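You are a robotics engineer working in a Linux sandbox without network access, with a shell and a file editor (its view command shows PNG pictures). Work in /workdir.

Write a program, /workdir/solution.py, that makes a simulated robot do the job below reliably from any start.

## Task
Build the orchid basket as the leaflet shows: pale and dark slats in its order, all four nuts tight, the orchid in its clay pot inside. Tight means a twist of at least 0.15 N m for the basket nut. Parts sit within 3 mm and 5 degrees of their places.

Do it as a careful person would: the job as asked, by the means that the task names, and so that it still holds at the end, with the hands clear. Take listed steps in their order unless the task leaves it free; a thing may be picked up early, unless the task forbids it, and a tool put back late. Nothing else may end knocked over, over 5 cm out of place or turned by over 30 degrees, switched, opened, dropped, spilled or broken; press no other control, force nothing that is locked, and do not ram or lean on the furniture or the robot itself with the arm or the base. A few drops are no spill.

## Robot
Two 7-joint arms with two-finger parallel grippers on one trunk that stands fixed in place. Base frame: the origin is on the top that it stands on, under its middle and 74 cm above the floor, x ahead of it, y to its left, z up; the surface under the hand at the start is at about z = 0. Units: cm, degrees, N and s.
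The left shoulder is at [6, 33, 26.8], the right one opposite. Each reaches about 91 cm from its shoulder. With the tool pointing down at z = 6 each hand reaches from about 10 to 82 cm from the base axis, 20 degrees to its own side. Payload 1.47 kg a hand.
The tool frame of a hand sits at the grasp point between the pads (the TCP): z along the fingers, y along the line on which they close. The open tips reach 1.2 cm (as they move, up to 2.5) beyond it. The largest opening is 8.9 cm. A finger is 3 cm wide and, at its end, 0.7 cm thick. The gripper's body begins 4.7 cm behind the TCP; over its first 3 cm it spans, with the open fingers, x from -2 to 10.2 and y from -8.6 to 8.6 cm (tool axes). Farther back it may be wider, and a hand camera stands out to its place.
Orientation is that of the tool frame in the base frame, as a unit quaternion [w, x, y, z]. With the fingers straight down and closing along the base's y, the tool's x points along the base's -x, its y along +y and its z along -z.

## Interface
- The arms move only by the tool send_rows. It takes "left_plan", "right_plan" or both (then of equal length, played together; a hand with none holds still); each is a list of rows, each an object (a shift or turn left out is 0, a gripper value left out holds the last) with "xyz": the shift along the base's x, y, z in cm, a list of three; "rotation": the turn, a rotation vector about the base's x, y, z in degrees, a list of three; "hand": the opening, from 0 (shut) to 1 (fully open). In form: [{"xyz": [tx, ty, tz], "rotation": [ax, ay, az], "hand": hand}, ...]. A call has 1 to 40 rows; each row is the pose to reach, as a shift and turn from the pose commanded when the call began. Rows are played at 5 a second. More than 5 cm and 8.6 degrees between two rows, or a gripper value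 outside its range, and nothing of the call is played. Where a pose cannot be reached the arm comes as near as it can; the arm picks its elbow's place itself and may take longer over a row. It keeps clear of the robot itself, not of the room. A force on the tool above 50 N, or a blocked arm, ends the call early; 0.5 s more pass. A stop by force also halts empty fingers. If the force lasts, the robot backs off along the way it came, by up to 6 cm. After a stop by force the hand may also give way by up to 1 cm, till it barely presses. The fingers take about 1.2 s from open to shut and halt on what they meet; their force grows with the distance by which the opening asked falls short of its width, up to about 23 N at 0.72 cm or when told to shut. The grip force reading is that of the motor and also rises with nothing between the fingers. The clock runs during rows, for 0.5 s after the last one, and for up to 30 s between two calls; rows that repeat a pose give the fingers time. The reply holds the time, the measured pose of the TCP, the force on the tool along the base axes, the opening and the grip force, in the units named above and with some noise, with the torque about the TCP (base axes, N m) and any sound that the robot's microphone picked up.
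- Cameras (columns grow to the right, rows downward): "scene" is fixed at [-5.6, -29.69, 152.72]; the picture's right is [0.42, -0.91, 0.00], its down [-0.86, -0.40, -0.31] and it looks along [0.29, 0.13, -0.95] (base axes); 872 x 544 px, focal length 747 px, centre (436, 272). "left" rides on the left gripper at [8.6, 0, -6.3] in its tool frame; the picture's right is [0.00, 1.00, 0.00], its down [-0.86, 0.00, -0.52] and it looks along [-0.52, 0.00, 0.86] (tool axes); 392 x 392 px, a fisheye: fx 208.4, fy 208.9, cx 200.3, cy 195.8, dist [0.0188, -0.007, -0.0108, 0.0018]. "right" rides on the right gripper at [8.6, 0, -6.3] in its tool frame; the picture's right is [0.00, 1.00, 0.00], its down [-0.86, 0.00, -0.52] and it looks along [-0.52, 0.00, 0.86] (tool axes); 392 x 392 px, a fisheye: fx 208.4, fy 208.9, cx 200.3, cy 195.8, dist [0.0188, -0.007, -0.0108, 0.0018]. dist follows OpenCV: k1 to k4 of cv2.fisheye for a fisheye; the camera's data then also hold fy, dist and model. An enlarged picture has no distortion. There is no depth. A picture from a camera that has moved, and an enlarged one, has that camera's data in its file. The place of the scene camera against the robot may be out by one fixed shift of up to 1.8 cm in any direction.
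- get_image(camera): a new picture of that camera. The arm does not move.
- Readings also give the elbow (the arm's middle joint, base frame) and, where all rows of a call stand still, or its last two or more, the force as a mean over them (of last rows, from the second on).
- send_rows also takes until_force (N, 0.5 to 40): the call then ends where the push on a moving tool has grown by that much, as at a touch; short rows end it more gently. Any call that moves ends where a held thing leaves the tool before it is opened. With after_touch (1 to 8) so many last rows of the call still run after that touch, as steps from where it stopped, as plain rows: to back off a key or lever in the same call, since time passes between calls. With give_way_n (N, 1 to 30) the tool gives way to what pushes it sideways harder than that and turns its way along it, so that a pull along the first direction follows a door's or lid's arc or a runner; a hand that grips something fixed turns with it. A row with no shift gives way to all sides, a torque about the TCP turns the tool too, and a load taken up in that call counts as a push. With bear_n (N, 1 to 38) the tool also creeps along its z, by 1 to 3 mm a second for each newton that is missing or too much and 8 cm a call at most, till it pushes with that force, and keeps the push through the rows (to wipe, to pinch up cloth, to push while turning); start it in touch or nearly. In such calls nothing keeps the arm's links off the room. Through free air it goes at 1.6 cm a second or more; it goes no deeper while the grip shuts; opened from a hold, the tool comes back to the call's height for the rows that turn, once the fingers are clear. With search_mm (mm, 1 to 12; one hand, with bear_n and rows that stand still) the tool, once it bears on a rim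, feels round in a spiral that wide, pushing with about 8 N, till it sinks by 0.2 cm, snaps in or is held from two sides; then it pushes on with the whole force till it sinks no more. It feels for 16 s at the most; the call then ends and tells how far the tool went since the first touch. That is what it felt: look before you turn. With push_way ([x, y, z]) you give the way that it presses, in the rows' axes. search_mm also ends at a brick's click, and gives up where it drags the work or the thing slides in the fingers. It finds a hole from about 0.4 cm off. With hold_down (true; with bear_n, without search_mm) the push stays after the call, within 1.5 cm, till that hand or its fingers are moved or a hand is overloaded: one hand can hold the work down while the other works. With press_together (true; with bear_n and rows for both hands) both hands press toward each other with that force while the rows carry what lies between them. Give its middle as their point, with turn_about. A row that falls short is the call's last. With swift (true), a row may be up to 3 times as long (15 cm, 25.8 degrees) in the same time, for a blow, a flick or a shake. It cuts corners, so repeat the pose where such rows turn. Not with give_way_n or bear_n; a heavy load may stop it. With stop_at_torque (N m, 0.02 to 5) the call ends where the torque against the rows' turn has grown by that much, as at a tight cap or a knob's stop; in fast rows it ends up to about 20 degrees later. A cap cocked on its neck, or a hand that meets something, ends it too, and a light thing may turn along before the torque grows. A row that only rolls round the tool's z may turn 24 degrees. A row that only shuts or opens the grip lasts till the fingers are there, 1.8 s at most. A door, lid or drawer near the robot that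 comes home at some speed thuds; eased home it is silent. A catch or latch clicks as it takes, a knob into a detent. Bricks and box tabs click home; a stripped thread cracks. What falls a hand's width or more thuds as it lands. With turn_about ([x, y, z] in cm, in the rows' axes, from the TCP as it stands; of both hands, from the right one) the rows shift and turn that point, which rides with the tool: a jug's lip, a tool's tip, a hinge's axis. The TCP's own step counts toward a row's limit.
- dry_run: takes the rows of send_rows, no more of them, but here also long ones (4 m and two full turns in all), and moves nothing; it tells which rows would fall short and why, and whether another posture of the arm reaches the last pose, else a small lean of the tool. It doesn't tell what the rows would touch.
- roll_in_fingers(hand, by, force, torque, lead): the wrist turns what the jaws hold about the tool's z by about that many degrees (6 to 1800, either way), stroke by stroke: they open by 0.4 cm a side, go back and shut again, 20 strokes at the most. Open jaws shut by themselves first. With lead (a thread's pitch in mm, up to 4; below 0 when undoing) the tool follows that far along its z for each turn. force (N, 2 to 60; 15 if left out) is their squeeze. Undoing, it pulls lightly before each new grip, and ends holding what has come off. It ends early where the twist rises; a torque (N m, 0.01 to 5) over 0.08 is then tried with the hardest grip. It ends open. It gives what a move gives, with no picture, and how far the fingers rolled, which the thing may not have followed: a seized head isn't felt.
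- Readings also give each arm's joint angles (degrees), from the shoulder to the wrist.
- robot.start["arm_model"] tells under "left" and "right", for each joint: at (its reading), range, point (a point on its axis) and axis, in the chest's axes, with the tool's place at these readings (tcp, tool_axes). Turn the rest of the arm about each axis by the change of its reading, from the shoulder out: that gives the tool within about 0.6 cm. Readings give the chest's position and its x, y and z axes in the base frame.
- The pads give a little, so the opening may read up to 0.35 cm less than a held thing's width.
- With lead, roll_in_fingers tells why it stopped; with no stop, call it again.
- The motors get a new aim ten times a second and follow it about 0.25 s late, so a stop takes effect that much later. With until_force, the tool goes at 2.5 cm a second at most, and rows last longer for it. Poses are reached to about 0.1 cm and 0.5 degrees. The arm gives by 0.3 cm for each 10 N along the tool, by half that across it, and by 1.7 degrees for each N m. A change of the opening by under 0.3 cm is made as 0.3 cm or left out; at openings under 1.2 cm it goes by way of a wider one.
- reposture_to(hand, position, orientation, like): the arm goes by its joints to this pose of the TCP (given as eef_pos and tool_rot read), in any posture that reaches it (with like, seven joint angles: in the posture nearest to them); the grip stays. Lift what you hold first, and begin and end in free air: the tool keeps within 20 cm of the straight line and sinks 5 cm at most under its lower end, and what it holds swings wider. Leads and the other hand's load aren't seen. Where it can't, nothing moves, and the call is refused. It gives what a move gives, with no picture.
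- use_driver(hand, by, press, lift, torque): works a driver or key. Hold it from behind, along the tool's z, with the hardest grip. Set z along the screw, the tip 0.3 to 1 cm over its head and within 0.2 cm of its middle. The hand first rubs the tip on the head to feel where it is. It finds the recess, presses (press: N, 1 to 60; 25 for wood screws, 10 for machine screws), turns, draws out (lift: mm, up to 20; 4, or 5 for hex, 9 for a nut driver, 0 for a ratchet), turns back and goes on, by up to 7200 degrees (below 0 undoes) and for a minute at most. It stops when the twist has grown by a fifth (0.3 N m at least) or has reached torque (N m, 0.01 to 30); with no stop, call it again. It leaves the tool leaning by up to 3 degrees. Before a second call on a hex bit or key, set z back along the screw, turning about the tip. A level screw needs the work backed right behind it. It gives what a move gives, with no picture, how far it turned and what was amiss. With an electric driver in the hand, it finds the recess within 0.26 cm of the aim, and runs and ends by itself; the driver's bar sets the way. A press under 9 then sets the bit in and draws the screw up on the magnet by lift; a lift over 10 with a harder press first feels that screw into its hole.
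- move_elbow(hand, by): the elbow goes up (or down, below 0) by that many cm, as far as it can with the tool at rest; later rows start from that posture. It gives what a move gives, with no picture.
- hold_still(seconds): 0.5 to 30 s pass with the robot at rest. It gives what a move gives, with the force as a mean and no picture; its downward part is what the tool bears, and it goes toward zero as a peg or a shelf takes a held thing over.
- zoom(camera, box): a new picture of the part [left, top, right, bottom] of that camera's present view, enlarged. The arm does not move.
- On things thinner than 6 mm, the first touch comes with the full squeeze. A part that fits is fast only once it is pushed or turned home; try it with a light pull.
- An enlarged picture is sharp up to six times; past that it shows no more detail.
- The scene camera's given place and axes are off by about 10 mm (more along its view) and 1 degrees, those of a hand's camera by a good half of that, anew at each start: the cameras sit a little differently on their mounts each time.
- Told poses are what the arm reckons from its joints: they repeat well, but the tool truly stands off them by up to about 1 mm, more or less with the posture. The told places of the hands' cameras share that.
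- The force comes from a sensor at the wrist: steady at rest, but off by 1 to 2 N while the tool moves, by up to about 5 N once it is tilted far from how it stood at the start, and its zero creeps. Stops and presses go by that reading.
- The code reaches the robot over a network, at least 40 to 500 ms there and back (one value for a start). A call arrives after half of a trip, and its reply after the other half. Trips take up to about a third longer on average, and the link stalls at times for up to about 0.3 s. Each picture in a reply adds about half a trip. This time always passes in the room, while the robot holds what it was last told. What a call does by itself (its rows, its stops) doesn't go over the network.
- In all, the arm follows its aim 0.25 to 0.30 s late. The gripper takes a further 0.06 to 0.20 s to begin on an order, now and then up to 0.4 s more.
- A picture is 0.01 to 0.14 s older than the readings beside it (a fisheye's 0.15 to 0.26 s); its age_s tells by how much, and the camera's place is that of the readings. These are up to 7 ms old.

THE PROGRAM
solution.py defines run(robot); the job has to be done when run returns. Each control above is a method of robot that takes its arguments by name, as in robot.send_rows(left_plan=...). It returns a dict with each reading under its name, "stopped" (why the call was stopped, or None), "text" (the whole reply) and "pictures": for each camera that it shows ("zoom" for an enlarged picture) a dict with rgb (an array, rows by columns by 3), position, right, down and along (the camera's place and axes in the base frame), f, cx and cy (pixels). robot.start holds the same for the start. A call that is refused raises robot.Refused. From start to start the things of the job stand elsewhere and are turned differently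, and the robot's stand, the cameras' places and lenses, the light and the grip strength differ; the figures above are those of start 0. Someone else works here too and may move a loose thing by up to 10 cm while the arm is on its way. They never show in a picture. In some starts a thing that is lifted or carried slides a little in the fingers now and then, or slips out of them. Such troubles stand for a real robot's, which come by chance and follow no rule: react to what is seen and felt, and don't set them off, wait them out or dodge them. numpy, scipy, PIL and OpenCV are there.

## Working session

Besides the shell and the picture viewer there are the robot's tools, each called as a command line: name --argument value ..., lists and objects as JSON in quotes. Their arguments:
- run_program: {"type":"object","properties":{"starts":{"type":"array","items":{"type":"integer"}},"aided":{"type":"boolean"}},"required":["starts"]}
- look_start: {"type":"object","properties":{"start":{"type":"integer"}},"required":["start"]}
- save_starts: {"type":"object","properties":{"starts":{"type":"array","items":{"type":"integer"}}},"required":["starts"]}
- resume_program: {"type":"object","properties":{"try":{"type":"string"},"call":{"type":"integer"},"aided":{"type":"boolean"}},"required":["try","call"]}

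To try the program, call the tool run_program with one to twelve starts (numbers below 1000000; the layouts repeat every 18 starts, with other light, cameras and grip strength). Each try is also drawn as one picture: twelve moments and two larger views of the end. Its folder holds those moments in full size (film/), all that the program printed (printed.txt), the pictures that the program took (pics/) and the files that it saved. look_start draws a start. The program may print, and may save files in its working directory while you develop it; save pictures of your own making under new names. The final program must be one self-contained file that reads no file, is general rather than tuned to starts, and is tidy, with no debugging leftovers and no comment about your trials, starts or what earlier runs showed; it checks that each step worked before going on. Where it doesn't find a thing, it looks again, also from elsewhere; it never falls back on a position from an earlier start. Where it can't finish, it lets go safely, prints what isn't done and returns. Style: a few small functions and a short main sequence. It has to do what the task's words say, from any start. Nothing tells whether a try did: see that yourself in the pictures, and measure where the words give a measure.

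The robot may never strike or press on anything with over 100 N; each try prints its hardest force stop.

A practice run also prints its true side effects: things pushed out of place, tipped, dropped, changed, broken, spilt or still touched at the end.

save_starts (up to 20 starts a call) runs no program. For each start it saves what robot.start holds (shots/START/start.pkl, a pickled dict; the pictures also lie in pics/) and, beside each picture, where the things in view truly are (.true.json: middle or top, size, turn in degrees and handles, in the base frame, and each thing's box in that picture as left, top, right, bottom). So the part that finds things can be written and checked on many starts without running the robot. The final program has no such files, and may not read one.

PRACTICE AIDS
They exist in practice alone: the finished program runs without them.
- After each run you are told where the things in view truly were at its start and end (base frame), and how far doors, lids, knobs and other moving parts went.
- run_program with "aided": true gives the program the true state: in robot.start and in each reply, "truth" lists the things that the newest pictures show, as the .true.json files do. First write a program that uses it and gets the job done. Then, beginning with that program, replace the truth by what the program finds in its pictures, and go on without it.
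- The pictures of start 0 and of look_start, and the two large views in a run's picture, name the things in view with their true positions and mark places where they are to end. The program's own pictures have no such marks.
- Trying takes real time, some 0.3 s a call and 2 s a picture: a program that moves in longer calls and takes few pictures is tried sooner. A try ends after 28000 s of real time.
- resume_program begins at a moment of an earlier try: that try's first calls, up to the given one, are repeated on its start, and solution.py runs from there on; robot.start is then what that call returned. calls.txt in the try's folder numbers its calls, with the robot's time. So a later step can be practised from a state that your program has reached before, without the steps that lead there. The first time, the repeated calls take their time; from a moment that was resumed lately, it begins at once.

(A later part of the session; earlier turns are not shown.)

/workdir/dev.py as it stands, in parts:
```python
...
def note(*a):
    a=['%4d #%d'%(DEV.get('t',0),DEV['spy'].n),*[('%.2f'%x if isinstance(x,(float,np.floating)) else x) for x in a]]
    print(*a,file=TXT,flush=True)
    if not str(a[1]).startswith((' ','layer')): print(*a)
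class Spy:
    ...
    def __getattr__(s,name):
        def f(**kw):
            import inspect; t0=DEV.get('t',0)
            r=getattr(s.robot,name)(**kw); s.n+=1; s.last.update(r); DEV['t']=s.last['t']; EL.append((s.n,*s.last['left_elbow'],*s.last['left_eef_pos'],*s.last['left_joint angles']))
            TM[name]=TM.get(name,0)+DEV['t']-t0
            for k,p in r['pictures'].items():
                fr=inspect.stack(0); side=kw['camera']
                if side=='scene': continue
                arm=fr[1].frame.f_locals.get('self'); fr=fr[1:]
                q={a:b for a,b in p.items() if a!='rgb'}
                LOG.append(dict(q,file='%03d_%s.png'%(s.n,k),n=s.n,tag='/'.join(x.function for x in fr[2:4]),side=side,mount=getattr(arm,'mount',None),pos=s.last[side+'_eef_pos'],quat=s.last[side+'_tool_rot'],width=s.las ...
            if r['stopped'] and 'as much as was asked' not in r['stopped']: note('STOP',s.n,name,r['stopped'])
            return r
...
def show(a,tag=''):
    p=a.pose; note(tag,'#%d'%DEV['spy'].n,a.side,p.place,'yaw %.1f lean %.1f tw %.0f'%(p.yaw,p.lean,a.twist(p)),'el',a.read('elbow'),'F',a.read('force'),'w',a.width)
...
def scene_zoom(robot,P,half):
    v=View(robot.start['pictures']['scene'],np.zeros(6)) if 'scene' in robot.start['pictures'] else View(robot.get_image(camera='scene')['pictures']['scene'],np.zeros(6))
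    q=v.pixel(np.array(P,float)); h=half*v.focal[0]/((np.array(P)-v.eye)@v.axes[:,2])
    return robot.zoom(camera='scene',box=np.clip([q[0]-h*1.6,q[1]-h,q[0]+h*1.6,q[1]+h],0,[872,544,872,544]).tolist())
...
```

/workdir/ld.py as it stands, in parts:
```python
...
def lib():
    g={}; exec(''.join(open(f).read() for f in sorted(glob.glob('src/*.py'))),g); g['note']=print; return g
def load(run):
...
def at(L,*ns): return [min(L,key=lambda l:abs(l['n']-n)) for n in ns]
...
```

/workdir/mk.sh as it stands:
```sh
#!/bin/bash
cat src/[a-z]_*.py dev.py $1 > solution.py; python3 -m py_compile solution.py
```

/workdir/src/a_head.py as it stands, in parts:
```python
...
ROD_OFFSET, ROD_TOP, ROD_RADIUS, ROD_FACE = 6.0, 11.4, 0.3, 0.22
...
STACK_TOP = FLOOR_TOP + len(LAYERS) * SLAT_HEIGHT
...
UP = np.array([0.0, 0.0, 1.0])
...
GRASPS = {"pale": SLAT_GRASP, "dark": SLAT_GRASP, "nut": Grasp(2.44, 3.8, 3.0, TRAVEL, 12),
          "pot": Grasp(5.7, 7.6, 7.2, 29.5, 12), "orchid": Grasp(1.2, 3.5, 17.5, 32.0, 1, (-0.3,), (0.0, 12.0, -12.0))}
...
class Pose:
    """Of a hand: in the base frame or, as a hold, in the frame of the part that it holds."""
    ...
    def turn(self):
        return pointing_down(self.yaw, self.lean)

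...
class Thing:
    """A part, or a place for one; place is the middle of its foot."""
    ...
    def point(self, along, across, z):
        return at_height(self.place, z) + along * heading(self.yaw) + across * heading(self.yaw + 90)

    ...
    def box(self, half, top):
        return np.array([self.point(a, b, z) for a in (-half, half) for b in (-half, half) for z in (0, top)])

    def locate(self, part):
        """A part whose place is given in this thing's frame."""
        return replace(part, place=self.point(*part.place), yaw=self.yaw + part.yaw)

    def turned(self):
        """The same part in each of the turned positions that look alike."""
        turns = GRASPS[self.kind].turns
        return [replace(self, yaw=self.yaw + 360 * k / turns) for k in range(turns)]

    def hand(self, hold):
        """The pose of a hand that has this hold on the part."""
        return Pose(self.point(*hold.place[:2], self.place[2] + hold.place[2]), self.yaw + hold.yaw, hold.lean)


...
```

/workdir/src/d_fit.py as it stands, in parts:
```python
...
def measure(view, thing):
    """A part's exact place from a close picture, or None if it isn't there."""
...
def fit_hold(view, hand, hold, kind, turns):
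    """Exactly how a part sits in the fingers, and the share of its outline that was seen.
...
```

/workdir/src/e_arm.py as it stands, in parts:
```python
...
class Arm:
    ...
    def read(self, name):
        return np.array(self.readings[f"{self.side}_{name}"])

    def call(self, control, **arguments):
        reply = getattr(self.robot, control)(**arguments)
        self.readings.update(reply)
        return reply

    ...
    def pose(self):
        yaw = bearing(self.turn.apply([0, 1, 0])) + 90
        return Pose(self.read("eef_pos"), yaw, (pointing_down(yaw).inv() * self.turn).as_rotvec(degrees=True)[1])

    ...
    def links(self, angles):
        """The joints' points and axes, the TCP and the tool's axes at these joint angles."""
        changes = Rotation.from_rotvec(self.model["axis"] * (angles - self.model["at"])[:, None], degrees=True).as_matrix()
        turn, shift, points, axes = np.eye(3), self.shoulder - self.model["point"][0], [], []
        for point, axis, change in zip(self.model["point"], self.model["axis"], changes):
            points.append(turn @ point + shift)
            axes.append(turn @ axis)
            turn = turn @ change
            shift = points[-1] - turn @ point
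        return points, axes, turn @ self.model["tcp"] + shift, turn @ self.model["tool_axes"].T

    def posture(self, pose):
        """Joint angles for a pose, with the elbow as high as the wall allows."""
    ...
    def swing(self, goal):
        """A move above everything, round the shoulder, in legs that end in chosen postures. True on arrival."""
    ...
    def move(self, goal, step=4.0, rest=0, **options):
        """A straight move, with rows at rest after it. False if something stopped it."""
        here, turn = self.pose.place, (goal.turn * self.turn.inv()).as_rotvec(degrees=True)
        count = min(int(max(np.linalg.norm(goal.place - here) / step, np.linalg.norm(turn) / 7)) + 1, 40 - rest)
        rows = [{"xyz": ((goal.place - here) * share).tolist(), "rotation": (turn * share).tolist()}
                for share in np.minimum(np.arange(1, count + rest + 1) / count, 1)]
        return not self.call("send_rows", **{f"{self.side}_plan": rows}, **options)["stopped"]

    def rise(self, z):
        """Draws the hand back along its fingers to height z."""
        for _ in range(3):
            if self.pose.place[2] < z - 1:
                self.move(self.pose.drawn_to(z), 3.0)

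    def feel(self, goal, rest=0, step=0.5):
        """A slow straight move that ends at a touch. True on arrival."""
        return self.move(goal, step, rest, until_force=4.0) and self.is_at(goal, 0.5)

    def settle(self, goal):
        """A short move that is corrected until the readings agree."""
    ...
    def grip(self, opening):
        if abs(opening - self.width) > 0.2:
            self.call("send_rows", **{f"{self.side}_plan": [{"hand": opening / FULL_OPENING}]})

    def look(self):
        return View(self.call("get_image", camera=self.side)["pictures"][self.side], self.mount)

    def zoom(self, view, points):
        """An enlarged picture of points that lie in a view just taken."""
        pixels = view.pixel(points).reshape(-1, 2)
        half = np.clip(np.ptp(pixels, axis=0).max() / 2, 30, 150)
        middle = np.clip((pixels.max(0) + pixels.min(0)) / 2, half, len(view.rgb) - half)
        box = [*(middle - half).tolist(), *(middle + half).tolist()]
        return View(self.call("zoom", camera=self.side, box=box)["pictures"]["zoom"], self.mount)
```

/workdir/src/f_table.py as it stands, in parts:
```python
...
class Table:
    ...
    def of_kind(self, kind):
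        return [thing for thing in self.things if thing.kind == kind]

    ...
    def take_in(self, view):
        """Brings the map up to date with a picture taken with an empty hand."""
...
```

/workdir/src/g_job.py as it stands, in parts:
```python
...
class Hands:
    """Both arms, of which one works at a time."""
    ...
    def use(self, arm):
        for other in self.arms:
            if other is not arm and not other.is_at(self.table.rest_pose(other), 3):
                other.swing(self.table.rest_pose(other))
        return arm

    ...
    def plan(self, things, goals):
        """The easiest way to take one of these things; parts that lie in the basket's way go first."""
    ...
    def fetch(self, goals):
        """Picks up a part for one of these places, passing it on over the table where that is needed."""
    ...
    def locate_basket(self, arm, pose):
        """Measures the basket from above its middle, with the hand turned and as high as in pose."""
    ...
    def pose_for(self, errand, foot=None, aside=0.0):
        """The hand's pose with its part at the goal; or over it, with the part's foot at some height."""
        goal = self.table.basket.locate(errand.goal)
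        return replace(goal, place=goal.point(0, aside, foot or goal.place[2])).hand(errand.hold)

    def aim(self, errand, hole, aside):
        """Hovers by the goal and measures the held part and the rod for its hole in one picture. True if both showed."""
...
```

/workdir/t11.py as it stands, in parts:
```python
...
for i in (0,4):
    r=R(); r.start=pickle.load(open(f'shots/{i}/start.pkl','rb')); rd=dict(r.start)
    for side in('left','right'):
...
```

```bash
cd /workdir && cat > t12.py <<'E'
from ld import *
import pickle,time
globals().update(lib())
class R: pass
for i in range(18):
    r=R(); r.start=pickle.load(open(f'shots/{i}/start.pkl','rb')); h=Hands(r); a=h.arms[0]; log=[a.read('joint angles')]
    def rep(pose):
        q=a.posture(pose); log.append(q); a.readings.update({'left_eef_pos':pose.place,'left_tool_rot':np.roll(pose.turn.as_quat(),1),'left_joint angles':q}); return True
    a.reposture=rep; a.rise=lambda z:None; p0=a.pose
    a.swing(Pose(np.array([30,9,35.]),0)); out=[]
    for q0,q1 in zip(log,log[1:]):
        B=[];Z=[]
        for s in np.linspace(0,1,11):
            pts,ax,tcp,T=a.links(q0+(q1-q0)*s); B.append(pts[3][1]+max(8*ax[3][1],0)+5); Z.append(tcp[2])
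        out.append('%.1f>%.1f>%.1f z%.1f'%(B[0],max(B),B[-1],min(Z)))
    print(i,p0.place,'wall %.1f'%a.wall,np.array(h.table.sides),out,{k:len(h.table.of_kind(k)) for k in GRASPS},h.table.basket and h.table.basket.place[:2])
E
python3 t12.py
cat > setup5.py <<'E'
def setup(robot):
    DEV['t']=robot.start['t']
    st=robot.start; pics=st['pictures']; st['pictures']={}
    h=Hands(robot); DEV['hands']=h
    h.arms[0].mount=np.array([0.3528, -0.3728, 0.4226, -0.6368, -0.0934, -0.0786]); h.arms[1].mount=np.array([-0.2603, 0.2874, -0.0436, -0.0824, -0.3004, -0.1584])
    T=h.table; T.basket=Thing('basket',np.array([35.96,-13.05,0]),90.15); T.stack=10.1; T.sides=[-75.46,49.24]; h.arms[0].wall=48.2
    T.leaflet=[np.array([56.,y,0]) for y in np.arange(-33,5,3.)]
    T.things=[Thing('nut',np.array([*p,0.])) for p in ((52,-22.66),(26.21,-38.7),(22.27,-52.12),(47.2,-48.7))]+[Thing('orchid',np.array([55.8,16.2,0.5]),105)]
    T.things.append(Thing('dark',np.array([27.33,-42.2,0]),-1.4))
    return h
def txt(r): return ' | '.join(l for l in r['text'].split('\n') if not l.startswith(('left_','right_','chest','t:')))[:600]
E
cat setup5.py > exp10.py; cat >> exp10.py <<'E'
def main(robot):
    h=setup(robot); T=h.table; L,R=h.arms
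    for corner,err in (((-6,-6),(0,0)),((6,-6),(.25,.1))):
        e=h.fetch(Thing('nut',np.array([*corner,STACK_TOP]),0,0.).turned()); a=e.arm
        note('aim',h.aim(e,0,0)); p=h.pose_for(e,ROD_TOP+.3); p.place[:2]+=err
        a.settle(p); show(a,'above')
        r=a.call('send_rows',**{a.side+'_plan':[{}]*10},bear_n=8,search_mm=4); note('search',txt(r)); show(a,'after'); note('foot z',a.pose.place[2]-e.hold.place[2],'shift',a.pose.place-p.place)
        if a.pose.place[2]-e.hold.place[2]>ROD_TOP-.3: continue
        v=a.look(); rod=T.basket.point(*corner,ROD_TOP)
        for by in(360,1800,1800,1800):
            t=DEV['t']; r=a.call('roll_in_fingers',hand=a.side,by=by,lead=1.0,force=15,torque=0.22); note('roll %.0f s'%(DEV['t']-t),txt(r)); show(a,'after')
            v=a.look(); z=a.zoom(v,np.r_[Thing('',rod).box(1.6,0)+UP*12.5,[rod-UP*1.3]])
            hold,sh=fit_hold(z,a.pose,Pose(np.array([0,0,3.]),0,0),'nut',(.01,2)); note('nut',hold.place,hold.lean,sh,'foot',a.pose.place[2]-hold.place[2],[ (t['centre'],t['yaw']) for t in robot.last['truth'] if 'floor' in t['name']])
            if r['stopped']: break
        a.rise(25); T.bare.remove(corner); a.look()
    goals=[Thing('orchid',np.array([0,0,2.2]),0,0.)]
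    e=h.plan(T.of_kind('orchid'),goals); a=h.use(e.arm); note('errand',e.cost,e.hold,e.goal)
    a.grip(3.5); a.swing(e.thing.hand(e.hold).at(32)); f=T.take_in(a.look()); note([(t.kind,t.place,t.yaw,t.score) for t in f]); e=h.plan([t for t in f if t.kind=='orchid'],goals)
    a.feel(e.thing.hand(e.hold).at(25),rest=2); v=a.look(); o=measure(v,e.thing); note('orchid',o); a.zoom(v,o.box(4,20))
    p=o.hand(e.hold); a.settle(p.at(22)); a.feel(p); a.look()
    for w in(2.0,1.6,1.3,1.0,0.7):
        a.grip(w); a.call('hold_still',seconds=.5); note('grip',w,a.width,a.read('grasp_force'),a.read('force'))
    a.move(a.pose.at(25),1.0); a.rise(32); show(a,'lifted'); v=a.look(); a.zoom(v,o.box(4,20)+UP*14)
    h.locate_basket(a,h.pose_for(e).at(32)); a.swing(h.pose_for(e).at(32)); v=a.look(); 
    a.feel(h.pose_for(e,10.5),rest=2); v=a.look(); scene_zoom(robot,T.basket.place+UP*15,14)
    a.feel(h.pose_for(e,1.0)); note('orchid foot',a.pose.place[2]-e.hold.place[2],a.read('force')); a.look()
    a.grip(3.5); a.rise(32); v=a.look(); note('final',measure(v,T.basket.locate(e.goal)),T.basket); scene_zoom(robot,T.basket.place+UP*12,14)
    h.use(None)
E
./mk.sh exp10.py
```

```text
0 [35.74 16.03 31.81] wall 47.0 [-44.13  48.  ] ['51.7>51.7>47.0 z31.8', '47.0>47.0>47.0 z31.8'] {'pale': 6, 'dark': 4, 'nut': 4, 'pot': 1, 'orchid': 1} [ 35.77 -13.13]
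1 [46.2   3.3  25.91] wall 46.0 [-75.94  47.01] ['40.4>40.4>39.9 z25.8', '39.9>46.0>46.0 z25.9'] {'pale': 5, 'dark': 4, 'nut': 4, 'pot': 1, 'orchid': 1} None
2 [44.2  13.73 26.24] wall 46.0 [-51.9   46.98] ['45.7>45.7>44.9 z26.2', '44.9>46.0>46.0 z26.2'] {'pale': 5, 'dark': 5, 'nut': 1, 'pot': 1, 'orchid': 0} [29.65 -9.65]
   basket follows [ 38.14 -19.55   0.  ] 0.0
3 [38.45  7.34 35.02] wall 46.0 [-63.8   47.01] ['45.1>46.4>46.0 z35.0'] {'pale': 7, 'dark': 6, 'nut': 3, 'pot': 1, 'orchid': 1} [ 38.14 -19.55]
4 [36.87 13.17 33.  ] wall 46.0 [-60.15  46.99] ['51.6>51.6>46.0 z33.0', '46.0>46.0>46.0 z33.0'] {'pale': 7, 'dark': 6, 'nut': 4, 'pot': 1, 'orchid': 1} [ 19.35 -15.15]
5 [31.78  4.39 38.05] wall 46.0 [-53.68  46.99] ['45.7>46.5>46.0 z35.0'] {'pale': 6, 'dark': 5, 'nut': 3, 'pot': 1, 'orchid': 0} [ 35.92 -13.39]
6 [36.22 14.8  38.75] wall 46.0 [-44.02  46.99] ['52.2>52.2>46.0 z38.7', '46.0>46.0>46.0 z35.0'] {'pale': 6, 'dark': 4, 'nut': 3, 'pot': 1, 'orchid': 1} [ 35.61 -11.44]
7 [37.01 43.15 31.41] wall 74.1 [-41.99  75.13] ['38.3>42.5>42.5 z31.4', '42.5>48.0>48.0 z31.4', '48.0>49.7>49.7 z33.2'] {'pale': 5, 'dark': 4, 'nut': 4, 'pot': 1, 'orchid': 1} [31.41 23.13]
8 [43.57 15.81 30.02] wall 46.8 [-55.83  47.83] ['47.2>47.2>45.9 z30.0', '45.9>46.8>46.8 z30.0'] {'pale': 5, 'dark': 6, 'nut': 4, 'pot': 1, 'orchid': 1} None
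9 [37.96  9.56 29.52] wall 46.0 [-60.05  47.  ] ['47.4>47.4>46.0 z29.5', '46.0>46.4>46.0 z29.5'] {'pale': 8, 'dark': 5, 'nut': 2, 'pot': 1, 'orchid': 0} [ 36.36 -11.93]
10 [36.27 14.82 31.4 ] wall 46.0 [-51.67  47.01] ['50.9>50.9>46.0 z31.4', '46.0>46.0>46.0 z31.4'] {'pale': 6, 'dark': 5, 'nut': 4, 'pot': 1, 'orchid': 0} [ 33.7  -18.92]
11 [46.26  1.26 27.8 ] wall 46.0 [-76.21  47.01] ['39.3>39.3>38.9 z27.8', '38.9>46.0>46.0 z27.8'] {'pale': 8, 'dark': 5, 'nut': 4, 'pot': 1, 'orchid': 1} [ 35.39 -19.  ]
12 [41.73 20.05 27.41] wall 51.0 [-51.63  52.03] ['49.6>49.6>47.1 z27.4', '47.1>49.7>49.7 z27.4'] {'pale': 7, 'dark': 5, 'nut': 4, 'pot': 1, 'orchid': 1} [ 28.06 -11.13]
13 [42.08 19.45 31.17] wall 50.4 [-48.62  51.44] ['49.4>49.4>47.0 z31.1', '47.0>49.7>49.7 z31.2'] {'pale': 6, 'dark': 6, 'nut': 3, 'pot': 1, 'orchid': 0} [ 25.39 -11.12]
14 [37.47 11.43 39.33] wall 46.0 [-49.88  47.01] ['48.1>48.1>46.0 z39.3', '46.0>46.2>46.0 z35.0'] {'pale': 6, 'dark': 5, 'nut': 4, 'pot': 0, 'orchid': 1} [ 36.35 -12.33]
15 [40.19 22.96 31.89] wall 51.7 [-42.6   52.73] ['53.8>53.8>47.7 z31.8', '47.7>49.7>49.7 z31.9'] {'pale': 6, 'dark': 5, 'nut': 3, 'pot': 1, 'orchid': 0} [34.31 -9.85]
16 [43.49 15.82 25.87] wall 46.8 [-50.76  47.81] ['46.9>46.9>45.7 z25.8', '45.7>46.8>46.8 z25.9'] {'pale': 6, 'dark': 5, 'nut': 3, 'pot': 0, 'orchid': 0} [ 34.33 -11.51]
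17 [29.6  42.39 29.15] wall 73.4 [-42.    74.43] ['31.1>39.1>39.1 z29.1', '39.1>48.4>48.4 z29.1', '48.4>50.2>49.7 z32.1'] {'pale': 6, 'dark': 6, 'nut': 5, 'pot': 1, 'orchid': 0} [31.82 23.68]
```

resume_program --try "014_start5" --call 409 --aided true

```text
start 5: the program ran to its end; ended at 1403 s after 129 calls; force stops 0; side effects: none; picture: runs/018_start5/film.png
truly, at the start (base frame, cm): basket floor middle [36.0, -13.0, 5.7], turned -90.0 degrees; clay pot middle [48.9, 4.6, 3.8], turned -85.0 degrees; orchid middle [55.4, 17.7, 10.5], turned -75.0 degrees; pale basket slat middle [30.2, -0.3, 0.6], turned 2.0 degrees; pale basket slat middle [21.5, 5.1, 0.6], turned 9.0 degrees; pale basket slat middle [33.6, 11.6, 0.6], turned 4.0 degrees; pale basket slat middle [31.0, 19.1, 0.6], turned 23.0 degrees; dark basket slat middle [23.9, -25.8, 0.6], turned -13.0 degrees; dark basket slat middle [44.2, -32.4, 0.6], turned -4.0 degrees; dark basket slat middle [55.7, -53.9, 0.6], turned 84.0 degrees; dark basket slat middle [27.4, -42.3, 0.6], turned -1.0 degrees; pale basket slat middle [32.7, 39.6, 0.6], turned 21.0 degrees; pale basket slat middle [40.2, 26.4, 0.6], turned 5.0 degrees; pale basket slat middle [33.2, -51.7, 0.6], turned 2.0 degrees; pale basket slat middle [34.6, -62.5, 0.6], turned 2.0 degrees; dark basket slat middle [33.2, -47.6, 0.6], turned 1.0 degrees
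truly, at the end (base frame, cm): basket floor middle [35.4, -13.2, 5.7], turned -91.0 degrees; clay pot middle [35.5, -13.2, 5.5], turned -56.0 degrees; orchid middle [55.4, 17.7, 10.5], turned -75.0 degrees; pale basket slat middle [41.4, -13.4, 2.3], turned 90.0 degrees; pale basket slat middle [29.5, -13.1, 2.3], turned 89.0 degrees; pale basket slat middle [41.5, -13.3, 7.1], turned 89.0 degrees; pale basket slat middle [29.5, -13.1, 7.1], turned -90.0 degrees; dark basket slat middle [41.4, -13.3, 4.7], turned 89.0 degrees; dark basket slat middle [29.5, -13.1, 4.7], turned 89.0 degrees; dark basket slat middle [35.5, -7.3, 5.9], turned 180.0 degrees; dark basket slat middle [27.4, -42.3, 0.6], turned -1.0 degrees; pale basket slat middle [35.5, -7.3, 3.5], turned -1.0 degrees; pale basket slat middle [35.4, -7.3, 8.3], turned -1.0 degrees; pale basket slat middle [35.4, -19.3, 8.3], turned -1.0 degrees; pale basket slat middle [35.3, -19.2, 3.5], turned 180.0 degrees; dark basket slat middle [41.5, -13.4, 9.5], turned 89.0 degrees
 sank and bears again, or is held from two sides; the commanded pose is now the measured one
1176 #70 search right joints allow a turn about the tool's z of: [160.0, -180.0] | the right tool went since the first touch: [-0.47, -0.14, -0.71] | stopped in row 10 (right hand): it sank and bears again, or is held from two sides; the commanded pose is now the measured one
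1176 #70 after #70 right [41.11 -7.31 13.59] yaw 29.7 lean 1.1 tw -7 el [ 10.3  -29.91  56.11] F [0.2 0.1 0.5] w 2.48
1176 #70 foot z 10.68 shift [-0.43 -0.09 -1.02]
1205 #72 roll 29 s fingers rolled: 360.0 | strokes: 4
1205 #72 after #72 right [41.3  -7.3  13.51] yaw 29.4 lean 1.1 tw -7 el [ 10.4  -29.79  56.11] F [-0.4  0.1 -0.1] w 3.80
1205 #74 nut [ 0.   -0.01  2.88] 1.15 1.00 foot 10.63 [([35.3, -13.3, 5.7], -90.0)]
1270 #75 roll 65 s fingers rolled: 1040.0 | strokes: 7
1270 #75 after #75 right [41.36 -7.24 13.16] yaw 249.0 lean -0.6 tw -147 el [ 10.6  -29.7   55.98] F [-0.5  0.2  0.1] w 3.76
1270 #77 nut [0.01 0.12 2.87] -0.18 1.00 foot 10.29 [([35.3, -13.3, 5.7], -90.0)]
1338 #78 STOP 78 roll_in_fingers the twist at the wrist rose to the torque asked for
1338 #78 roll 69 s fingers rolled: 771.0 | strokes: 7 | stopped: the twist at the wrist rose to the torque asked for
1338 #78 after #78 right [41.42 -7.26 12.95] yaw 57.1 lean 1.5 tw 21 el [ 10.62 -29.78  56.  ] F [-0.6  0.1  0.1] w 3.76
1338 #80 nut [ 0.01 -0.01  2.84] 1.61 1.00 foot 10.11 [([35.4, -13.2, 5.7], -91.0)]
1346 #85 errand 15.04 Pose(place=array([-0.3,  0. , 17.5]), yaw=180, lean=0.0) Thing(kind='orchid', place=array([0. , 0. , 2.2]), yaw=0, score=0.0)
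1351 #90 [('orchid', array([55.97, 16.11,  0.5 ]), np.float64(105.0), np.float32(0.26080924))]
1358 #92 orchid Thing(kind='orchid', place=array([55.87, 16.21,  0.5 ]), yaw=np.float64(0.0), score=np.float32(0.0))
1367 #98 grip 2.00 2.00 0.0 [-0.3  0.6  0.3]
1369 #100 grip 1.60 1.60 0.1 [-0.3  0.8  0. ]
1371 #102 grip 1.30 1.28 0.0 [-0.1  0.7  0. ]
1374 #104 grip 1.00 1.00 0.1 [-0.2  0.7 -0.1]
1376 #106 grip 0.70 0.64 0.0 [-0.3  0.7  0. ]
1379 #108 lifted #108 left [55.53 16.23 31.95] yaw 180.0 lean 0.2 tw -161 el [15.5 30.6 54.9] F [-0.7  0.7 -0.4] w 0.64
1394 #121 orchid foot 0.99 [-0.4  0.4  0.3]
1397 #125 final None Thing(kind='basket', place=array([ 35.44, -13.13,   0.  ]), yaw=np.float64(89.44820898718714), score=np.float64(0.95))
max elbow y 34.21 side 49.24 cpu 18 {'reposture_to': 42, 'get_image': 0, 'send_rows': 151, 'zoom': 0, 'roll_in_fingers': 326, 'hold_still': 6}
```

```bash
cd /workdir && ls && wc -l src/* && cat mk.sh
```

```text
__pycache__
cal0.py
cam0.py
chk.py
col.py
dev.py
ev.py
exp1.py
exp10.py
exp2.py
exp3.py
exp4.py
exp5.py
exp6.py
exp7.py
exp8.py
exp9.py
ld.py
lib0.py
lib1.py
mk.sh
mont.py
pics
runs
setup5.py
shots
solution.py
src
src_old1
start0
sv.py
t1.py
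t10.py
t11.py
t12.py
t2.py
t3.py
t4.py
t5.py
t6.py
t7.py
t8.py
t9.py
tile.py
tr.py
v
  155 src/a_head.py
   60 src/b_view.py
  111 src/c_find.py
  213 src/d_fit.py
  158 src/e_arm.py
   91 src/f_table.py
  240 src/g_job.py
  101 src/h_steps.py
 1129 total
#!/bin/bash
cat src/[a-z]_*.py dev.py $1 > solution.py; python3 -m py_compile solution.py
```

```bash
cd /workdir && cat src/a_head.py src/b_view.py src/c_find.py
```

```text
"""Builds the orchid basket: pot, seven layers of slats, four nuts, orchid.

Only the hand cameras are used. Lengths are in cm, angles in degrees, all in the base frame.
"""
from dataclasses import dataclass, replace
from itertools import product

import cv2
import numpy as np
from scipy.optimize import least_squares
from scipy.spatial import cKDTree
from scipy.spatial.transform import Rotation

# The kit, and the leaflet's layers from the floor up.
LAYERS = ("pale", "pale", "dark", "dark", "pale", "pale", "dark")
SLAT_LENGTH, SLAT_WIDTH, SLAT_HEIGHT, SLAT_HOLE = 15.6, 2.0, 1.2, 0.39
FLOOR_HALF, FLOOR_TOP = 8.0, 1.7
ROD_OFFSET, ROD_TOP, ROD_RADIUS, ROD_FACE = 6.0, 11.4, 0.3, 0.22
CORNERS = [(a, b) for a in (-ROD_OFFSET, ROD_OFFSET) for b in (-ROD_OFFSET, ROD_OFFSET)]
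STACK_TOP = FLOOR_TOP + len(LAYERS) * SLAT_HEIGHT
POT_RADIUS, POT_HEIGHT = 2.9, 7.5
NUT_RADIUS, NUT_HEIGHT, NUT_HOLE = 1.22, 1.6, 0.32
STAND_RADIUS, STAND_TOP = 3.6, 0.5
CANE_TOP, ORCHID_TOP = 18.6, 20.0  # over the orchid's foot
FLOWERS = np.array([[3.0, 0.35, 17.7], [5.45, 0.35, 18.9], [7.65, 0.35, 18.8]])

FULL_OPENING = 8.9
TRAVEL = 25.0  # the empty hand clears everything on the table at this height
LOWEST = 8.7  # beside the seated pot the hand goes no lower than this
UP = np.array([0.0, 0.0, 1.0])


@dataclass
class Grasp:
    """How a kind of part is taken from above."""
    width: float
    opening: float
    height: float  # of the TCP over the part's foot
    travel: float  # of the TCP while the part is carried
    turns: int  # the part looks the same in this many turned positions
    offsets: tuple = (0.0,)
    leans: tuple = (0.0, 12.0, -12.0, 22.0, -22.0)


SLAT_GRASP = Grasp(SLAT_WIDTH, 3.3, 2.7, TRAVEL, 2, (0.0, 1.5, -1.5, 2.8, -2.8, 5.5, -5.5))
GRASPS = {"pale": SLAT_GRASP, "dark": SLAT_GRASP, "nut": Grasp(2.44, 3.8, 3.0, TRAVEL, 12),
          "pot": Grasp(5.7, 7.6, 7.2, 29.5, 12), "orchid": Grasp(1.2, 3.5, 17.5, 32.0, 1, (-0.3,), (0.0, 12.0, -12.0))}


class Failed(Exception):
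    """A step can't be finished."""


# ---------------------------------------------------------------- geometry

def wrap(angle, period=360.0):
    return (angle + period / 2) % period - period / 2


def heading(yaw):
    turn = np.radians(yaw)
    return np.stack([np.cos(turn), np.sin(turn), 0 * turn], -1)


def bearing(vector):
    return np.degrees(np.arctan2(vector[1], vector[0]))


def gap(a, b):
    """Distance on the table between two places."""
    return np.linalg.norm(np.asarray(a)[..., :2] - np.asarray(b)[..., :2], axis=-1)


def at_height(place, z):
    return np.array([place[0], place[1], z], float)


def ramp(value, low, high):
    return np.clip((value - low) / (high - low), 0, 1)


def grid(middle, half_x, half_y, step, z, yaw=0.0):
    """Level grid of points round a place; its rows follow the heading."""
    along = np.arange(-round(half_x / step), round(half_x / step) + 1)[:, None, None] * step
    across = np.arange(-round(half_y / step), round(half_y / step) + 1)[None, :, None] * step
    return at_height(middle, z) + along * heading(yaw) + across * heading(yaw + 90)


def circle(middle, radius, z):
    return at_height(middle, z) + radius * heading(np.arange(0.0, 360, 20))


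def pointing_down(yaw, lean=0.0):
    """Tool axes with the camera toward yaw; a lean swings the fingertips toward the camera's side."""
    return Rotation.from_euler("ZXY", [yaw, 180, lean], degrees=True)


@dataclass
class Pose:
    """Of a hand: in the base frame or, as a hold, in the frame of the part that it holds."""
    place: np.ndarray
    yaw: float
    lean: float = 0.0

    @property
    def way(self):
        return heading(self.yaw) * np.sin(np.radians(self.lean)) - UP * np.cos(np.radians(self.lean))

    @property
    def turn(self):
        return pointing_down(self.yaw, self.lean)

    def at(self, z):
        return replace(self, place=at_height(self.place, z))

    def drawn_to(self, z):
        """Moved along its own fingers to height z."""
        return replace(self, place=self.place + self.way * (z - self.place[2]) / self.way[2])


@dataclass(eq=False)
class Thing:
    """A part, or a place for one; place is the middle of its foot."""
    kind: str
    place: np.ndarray
    yaw: float = 0.0
    score: float = 1.0

    def point(self, along, across, z):
        return at_height(self.place, z) + along * heading(self.yaw) + across * heading(self.yaw + 90)

    def local(self, points):
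        shift = np.asarray(points)[..., :2] - self.place[:2]
        return shift @ heading(self.yaw)[:2], shift @ heading(self.yaw + 90)[:2]

    def box(self, half, top):
        return np.array([self.point(a, b, z) for a in (-half, half) for b in (-half, half) for z in (0, top)])

    def locate(self, part):
        """A part whose place is given in this thing's frame."""
        return replace(part, place=self.point(*part.place), yaw=self.yaw + part.yaw)

    def turned(self):
        """The same part in each of the turned positions that look alike."""
        turns = GRASPS[self.kind].turns
        return [replace(self, yaw=self.yaw + 360 * k / turns) for k in range(turns)]

    def hand(self, hold):
        """The pose of a hand that has this hold on the part."""
        return Pose(self.point(*hold.place[:2], self.place[2] + hold.place[2]), self.yaw + hold.yaw, hold.lean)


def carried(hand, hold, points):
    """Where points of a held part are; they are given in the part's own frame."""
    return hand.place + (points - hold.place) @ (hand.turn * hold.turn.inv()).as_matrix().T

# ---------------------------------------------------------------- cameras

class View:
    """A picture with its camera; mount corrects the camera's told place and axes."""

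    def __init__(self, picture, mount):
        told = Rotation.from_matrix(np.array([picture[k] for k in ("right", "down", "along")]).T)
        self.picture = picture
        self.rgb = picture["rgb"].astype(np.float32)
        self.axes = (told * Rotation.from_rotvec(mount[3:], degrees=True)).as_matrix()
        self.eye = picture["position"] + told.apply(mount[:3])
        self.focal = np.array([picture["f"], picture.get("fy", picture["f"])])
        self.centre = np.array([picture["cx"], picture["cy"]])
        self.dist = picture.get("dist")

    def pixel(self, points):
        local = (np.asarray(points) - self.eye) @ self.axes
        side, depth = local[..., :2], local[..., 2:]
        if self.dist is None:
            return side / np.maximum(depth, 1e-3) * self.focal + self.centre
        radius = np.linalg.norm(side, axis=-1, keepdims=True) + 1e-9
        angle = np.minimum(np.arctan2(radius, depth), 1.4)
        bent = angle * np.polyval([*self.dist[::-1], 1.0], angle ** 2)
        return side / radius * bent * self.focal + self.centre

    def sample(self, points, image=None):
        """The picture, or a map made from it, at a 2-D array of points in the room."""
        where = np.clip(self.pixel(points), -9, 9999).astype(np.float32)
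        return cv2.remap(self.rgb if image is None else image, where[..., 0], where[..., 1], cv2.INTER_LINEAR)

    def shadow(self, points, z):
        """Where points appear when they are taken to lie at height z."""
        rays = np.asarray(points) - self.eye
        return self.eye + rays * (z - self.eye[2]) / np.minimum(rays[..., 2:], -1.0)


def colour_classes(rgb):
    """Soft maps of the materials, from colours relative to the green table's."""
    log = np.log(cv2.GaussianBlur(rgb, (0, 0), 0.7) + 8)
    red, blue, light = log[..., 0] - log[..., 1], log[..., 2] - log[..., 1], log[..., 1]
    green = (red < -0.07) & (blue < -0.03) & (blue > -0.35) & (light > 3.8)
    if green.sum() < 500:
        raise Failed("the table is not in view")
    red, blue, light = (channel - np.median(channel[green]) for channel in (red, blue, light))
    warm = ramp(red, 0.12, 0.24)
    return {
        "table": ramp(red, 0.16, 0.08) * ramp(abs(blue), 0.25, 0.12) * ramp(light, -1.1, -0.7),
        "wood": ramp(red, 0.22, 0.32),
        "pale": warm * ramp(blue, -0.02, -0.1) * ramp(light, -0.15, 0.05) * ramp(red, 0.52, 0.42),
        "dark": warm * ramp(blue, -0.14, -0.06) * ramp(light, 0.1, -0.05),
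        "clay": ramp(red, 0.56, 0.68) * ramp(blue, 0.1, 0.0),
        "brass": ramp(red, 0.06, 0.14) * np.maximum(ramp(blue, -0.25, -0.45), ramp(light, 0.35, 0.5)),
        "steel": ramp(red, 0.3, 0.24) * ramp(blue, 0.04, 0.12) * ramp(light, -0.4, -0.1),
        "black": ramp(light, -0.35, -0.6) * ramp(red, 0.33, 0.23) * ramp(blue, 0.02, 0.1),
        "flower": ramp(red, 0.28, 0.42) * ramp(blue, 0.18, 0.3),
        "cane": ramp(blue, -0.2, -0.35) * ramp(red, 0.3, 0.2) * ramp(light, -0.1, 0.6),
        "paper": ramp(red, 0.1, 0.16) * ramp(red, 0.34, 0.26) * ramp(blue, -0.12, -0.04) * ramp(light, -0.1, 0.05),
    }


# ---------------------------------------------------------------- finding things

class Plan:
    """Material maps of one hand picture, seen from straight above."""

    STEP = 0.25

    def __init__(self, view, reach=32.0):
        self.view = view
        self.reach = reach
        self.middle = view.eye + 8 * heading(bearing(view.axes[:, 2]))
        rows, columns = np.indices(view.rgb.shape[:2])
        seen = np.hypot(columns - view.centre[0], rows - view.centre[1]) < 1.0 * view.focal[0]
        seen &= rows < view.centre[1] + 0.14 * view.focal[1]
        self.classes = {name: (image * seen).astype(np.float32) for name, image in colour_classes(view.rgb).items()}
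        self.classes["seen"] = seen.astype(np.float32)
        self.hidden = []

    def points(self, z):
        return grid(self.middle, self.reach, self.reach, self.STEP, z)

    def map(self, name, z):
        image = self.view.sample(self.points(z), self.classes[name])
        for corners in self.hidden:
            cells = (self.view.shadow(corners, z)[:, 1::-1] - self.middle[1::-1] + self.reach) / self.STEP
            cv2.fillConvexPoly(image, cv2.convexHull(np.round(cells).astype(np.int32)), 0)
        return image

    def mean(self, image, along, across, yaw=0.0):
        """Mean of a map over a turned rectangle, given by its two ranges, round each cell."""
        offsets = grid((0, 0), 10, 10, self.STEP, 0)
        u, v = Thing("", np.zeros(2), yaw).local(offsets)
        weight = np.ones(u.shape)
        for value, (low, high) in ((u, along), (v, across)):
            weight *= ramp(np.minimum(value - low, high - value), -self.STEP / 2, self.STEP / 2)
        return cv2.filter2D(image, -1, (weight / weight.sum()).astype(np.float32), borderType=cv2.BORDER_CONSTANT)

    def ring(self, image, inner, outer):
        radius = gap(grid((0, 0), outer, outer, self.STEP, 0), (0, 0))
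        weight = ((radius >= inner) & (radius <= outer)).astype(np.float32)
        return cv2.filter2D(image, -1, weight / weight.sum(), borderType=cv2.BORDER_CONSTANT)

    def peaks(self, kind, score, least, apart, yaws=None):
        points, found = self.points(0), []
        score = np.where(points[..., 0] > 5, score, 0)
        while score.max() > least:
            cell = np.unravel_index(score.argmax(), score.shape)
            found.append(Thing(kind, points[cell], 0.0 if yaws is None else yaws[cell], score[cell]))
            along, across = found[-1].local(points)
            score[(abs(along) < apart[0]) & (abs(across) < apart[1])] = 0
        return found

    def best_turn(self, kind, score_at, yaws, least, apart):
        scores = np.array([score_at(yaw) for yaw in yaws])
        return self.peaks(kind, scores.max(0), least, apart, yaws[scores.argmax(0)])

    def slats(self, kind):
        own, table = self.map(kind, 0.9), self.map("table", 0.9)

        def score_at(yaw):
            halves = [self.mean(own, along, (-0.7, 0.7), yaw) for along in ((-7.5, 0), (0, 7.5))]
            flanks = [self.mean(table, (-7.5, 7.5), across, yaw) for across in ((-2.3, -1.5), (1.5, 2.3))]
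            ends = [self.mean(own, along, (-0.7, 0.7), yaw) for along in ((-9.5, -8), (8, 9.5))]
            return np.minimum(*halves) * (0.4 + 0.3 * sum(flanks)) * (1 - 0.3 * sum(ends))

        return self.best_turn(kind, score_at, np.arange(0.0, 180, 4), 0.62, (9, 1.8))

    def nuts(self):
        score = self.ring(self.map("brass", 1.4), 0.4, 1.0) * self.ring(self.map("table", 1.4), 1.9, 2.6)
        return self.peaks("nut", score, 0.5, (2, 2))

    def pots(self, foot=0.0):
        rim, bottom = self.map("clay", foot + POT_HEIGHT), self.map("clay", foot)
        score = self.ring(rim, 0, 2.7) * (1 - self.ring(rim, 3.1, 4.0)) ** 0.5
        return self.peaks("pot", score if foot else score * self.ring(bottom, 0, 2.0), 0.55, (6, 6))[:1]

    def floors(self):
        wood, table = self.map("wood", FLOOR_TOP), self.map("table", FLOOR_TOP)

        def score_at(yaw):
            sides = [self.mean(table, (8.2, 9.8), (-6, 6), yaw + turn) for turn in (0, 90, 180, 270)]
            return self.mean(wood, (-7, 7), (-7, 7), yaw) ** 3 * sum(sides) / 4

        return self.best_turn("basket", score_at, np.arange(0.0, 90, 5), 0.45, (16, 16))[:1]

    def flowers(self, orchid):
        """The orchid, turned the way its flowers point; its score is how well they show."""
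        turned = [replace(orchid, yaw=yaw) for yaw in np.arange(0.0, 360, 1)]
        spikes = np.array([[turn.point(*flower) for flower in FLOWERS] for turn in turned]) + orchid.place[2] * UP
        match = self.view.sample(spikes, cv2.GaussianBlur(self.classes["flower"], (0, 0), 4)).mean(1)
        return replace(turned[match.argmax()], score=match.max())

    def orchids(self):
        stand = self.ring(self.map("black", STAND_TOP), 2.4, 3.4) * self.ring(self.map("table", STAND_TOP), 3.9, 4.9)
        stands = self.peaks("orchid", stand, 0.12, (7, 7))
        orchids = [self.flowers(replace(stand, place=at_height(stand.place, STAND_TOP))) for stand in stands]
        return [orchid for orchid in orchids if orchid.score > 0.1][:1]

    def leaflet_edge(self):
        score = self.mean(self.map("paper", 0), (0.3, 1.3), (-3, 3)) * self.mean(self.map("table", 0), (-1.3, -0.3), (-3, 3))
        return [thing.place for thing in self.peaks("leaflet", score, 0.7, (5, 3)) if thing.place[0] > 30]

    def table_span(self):
        """The values of y at which the table's top is seen."""
        return self.points(0)[0, (self.map("table", 0) > 0.9).sum(0) * self.STEP > 15, 1]

    def covers(self, thing):
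        """Whether a thing would have shown well in this picture."""
        corners = thing.box(4.0, 0)[None]
        return gap(thing.place, self.middle) < 0.5 * self.view.eye[2] and self.view.sample(corners, self.classes["seen"]).all()
```

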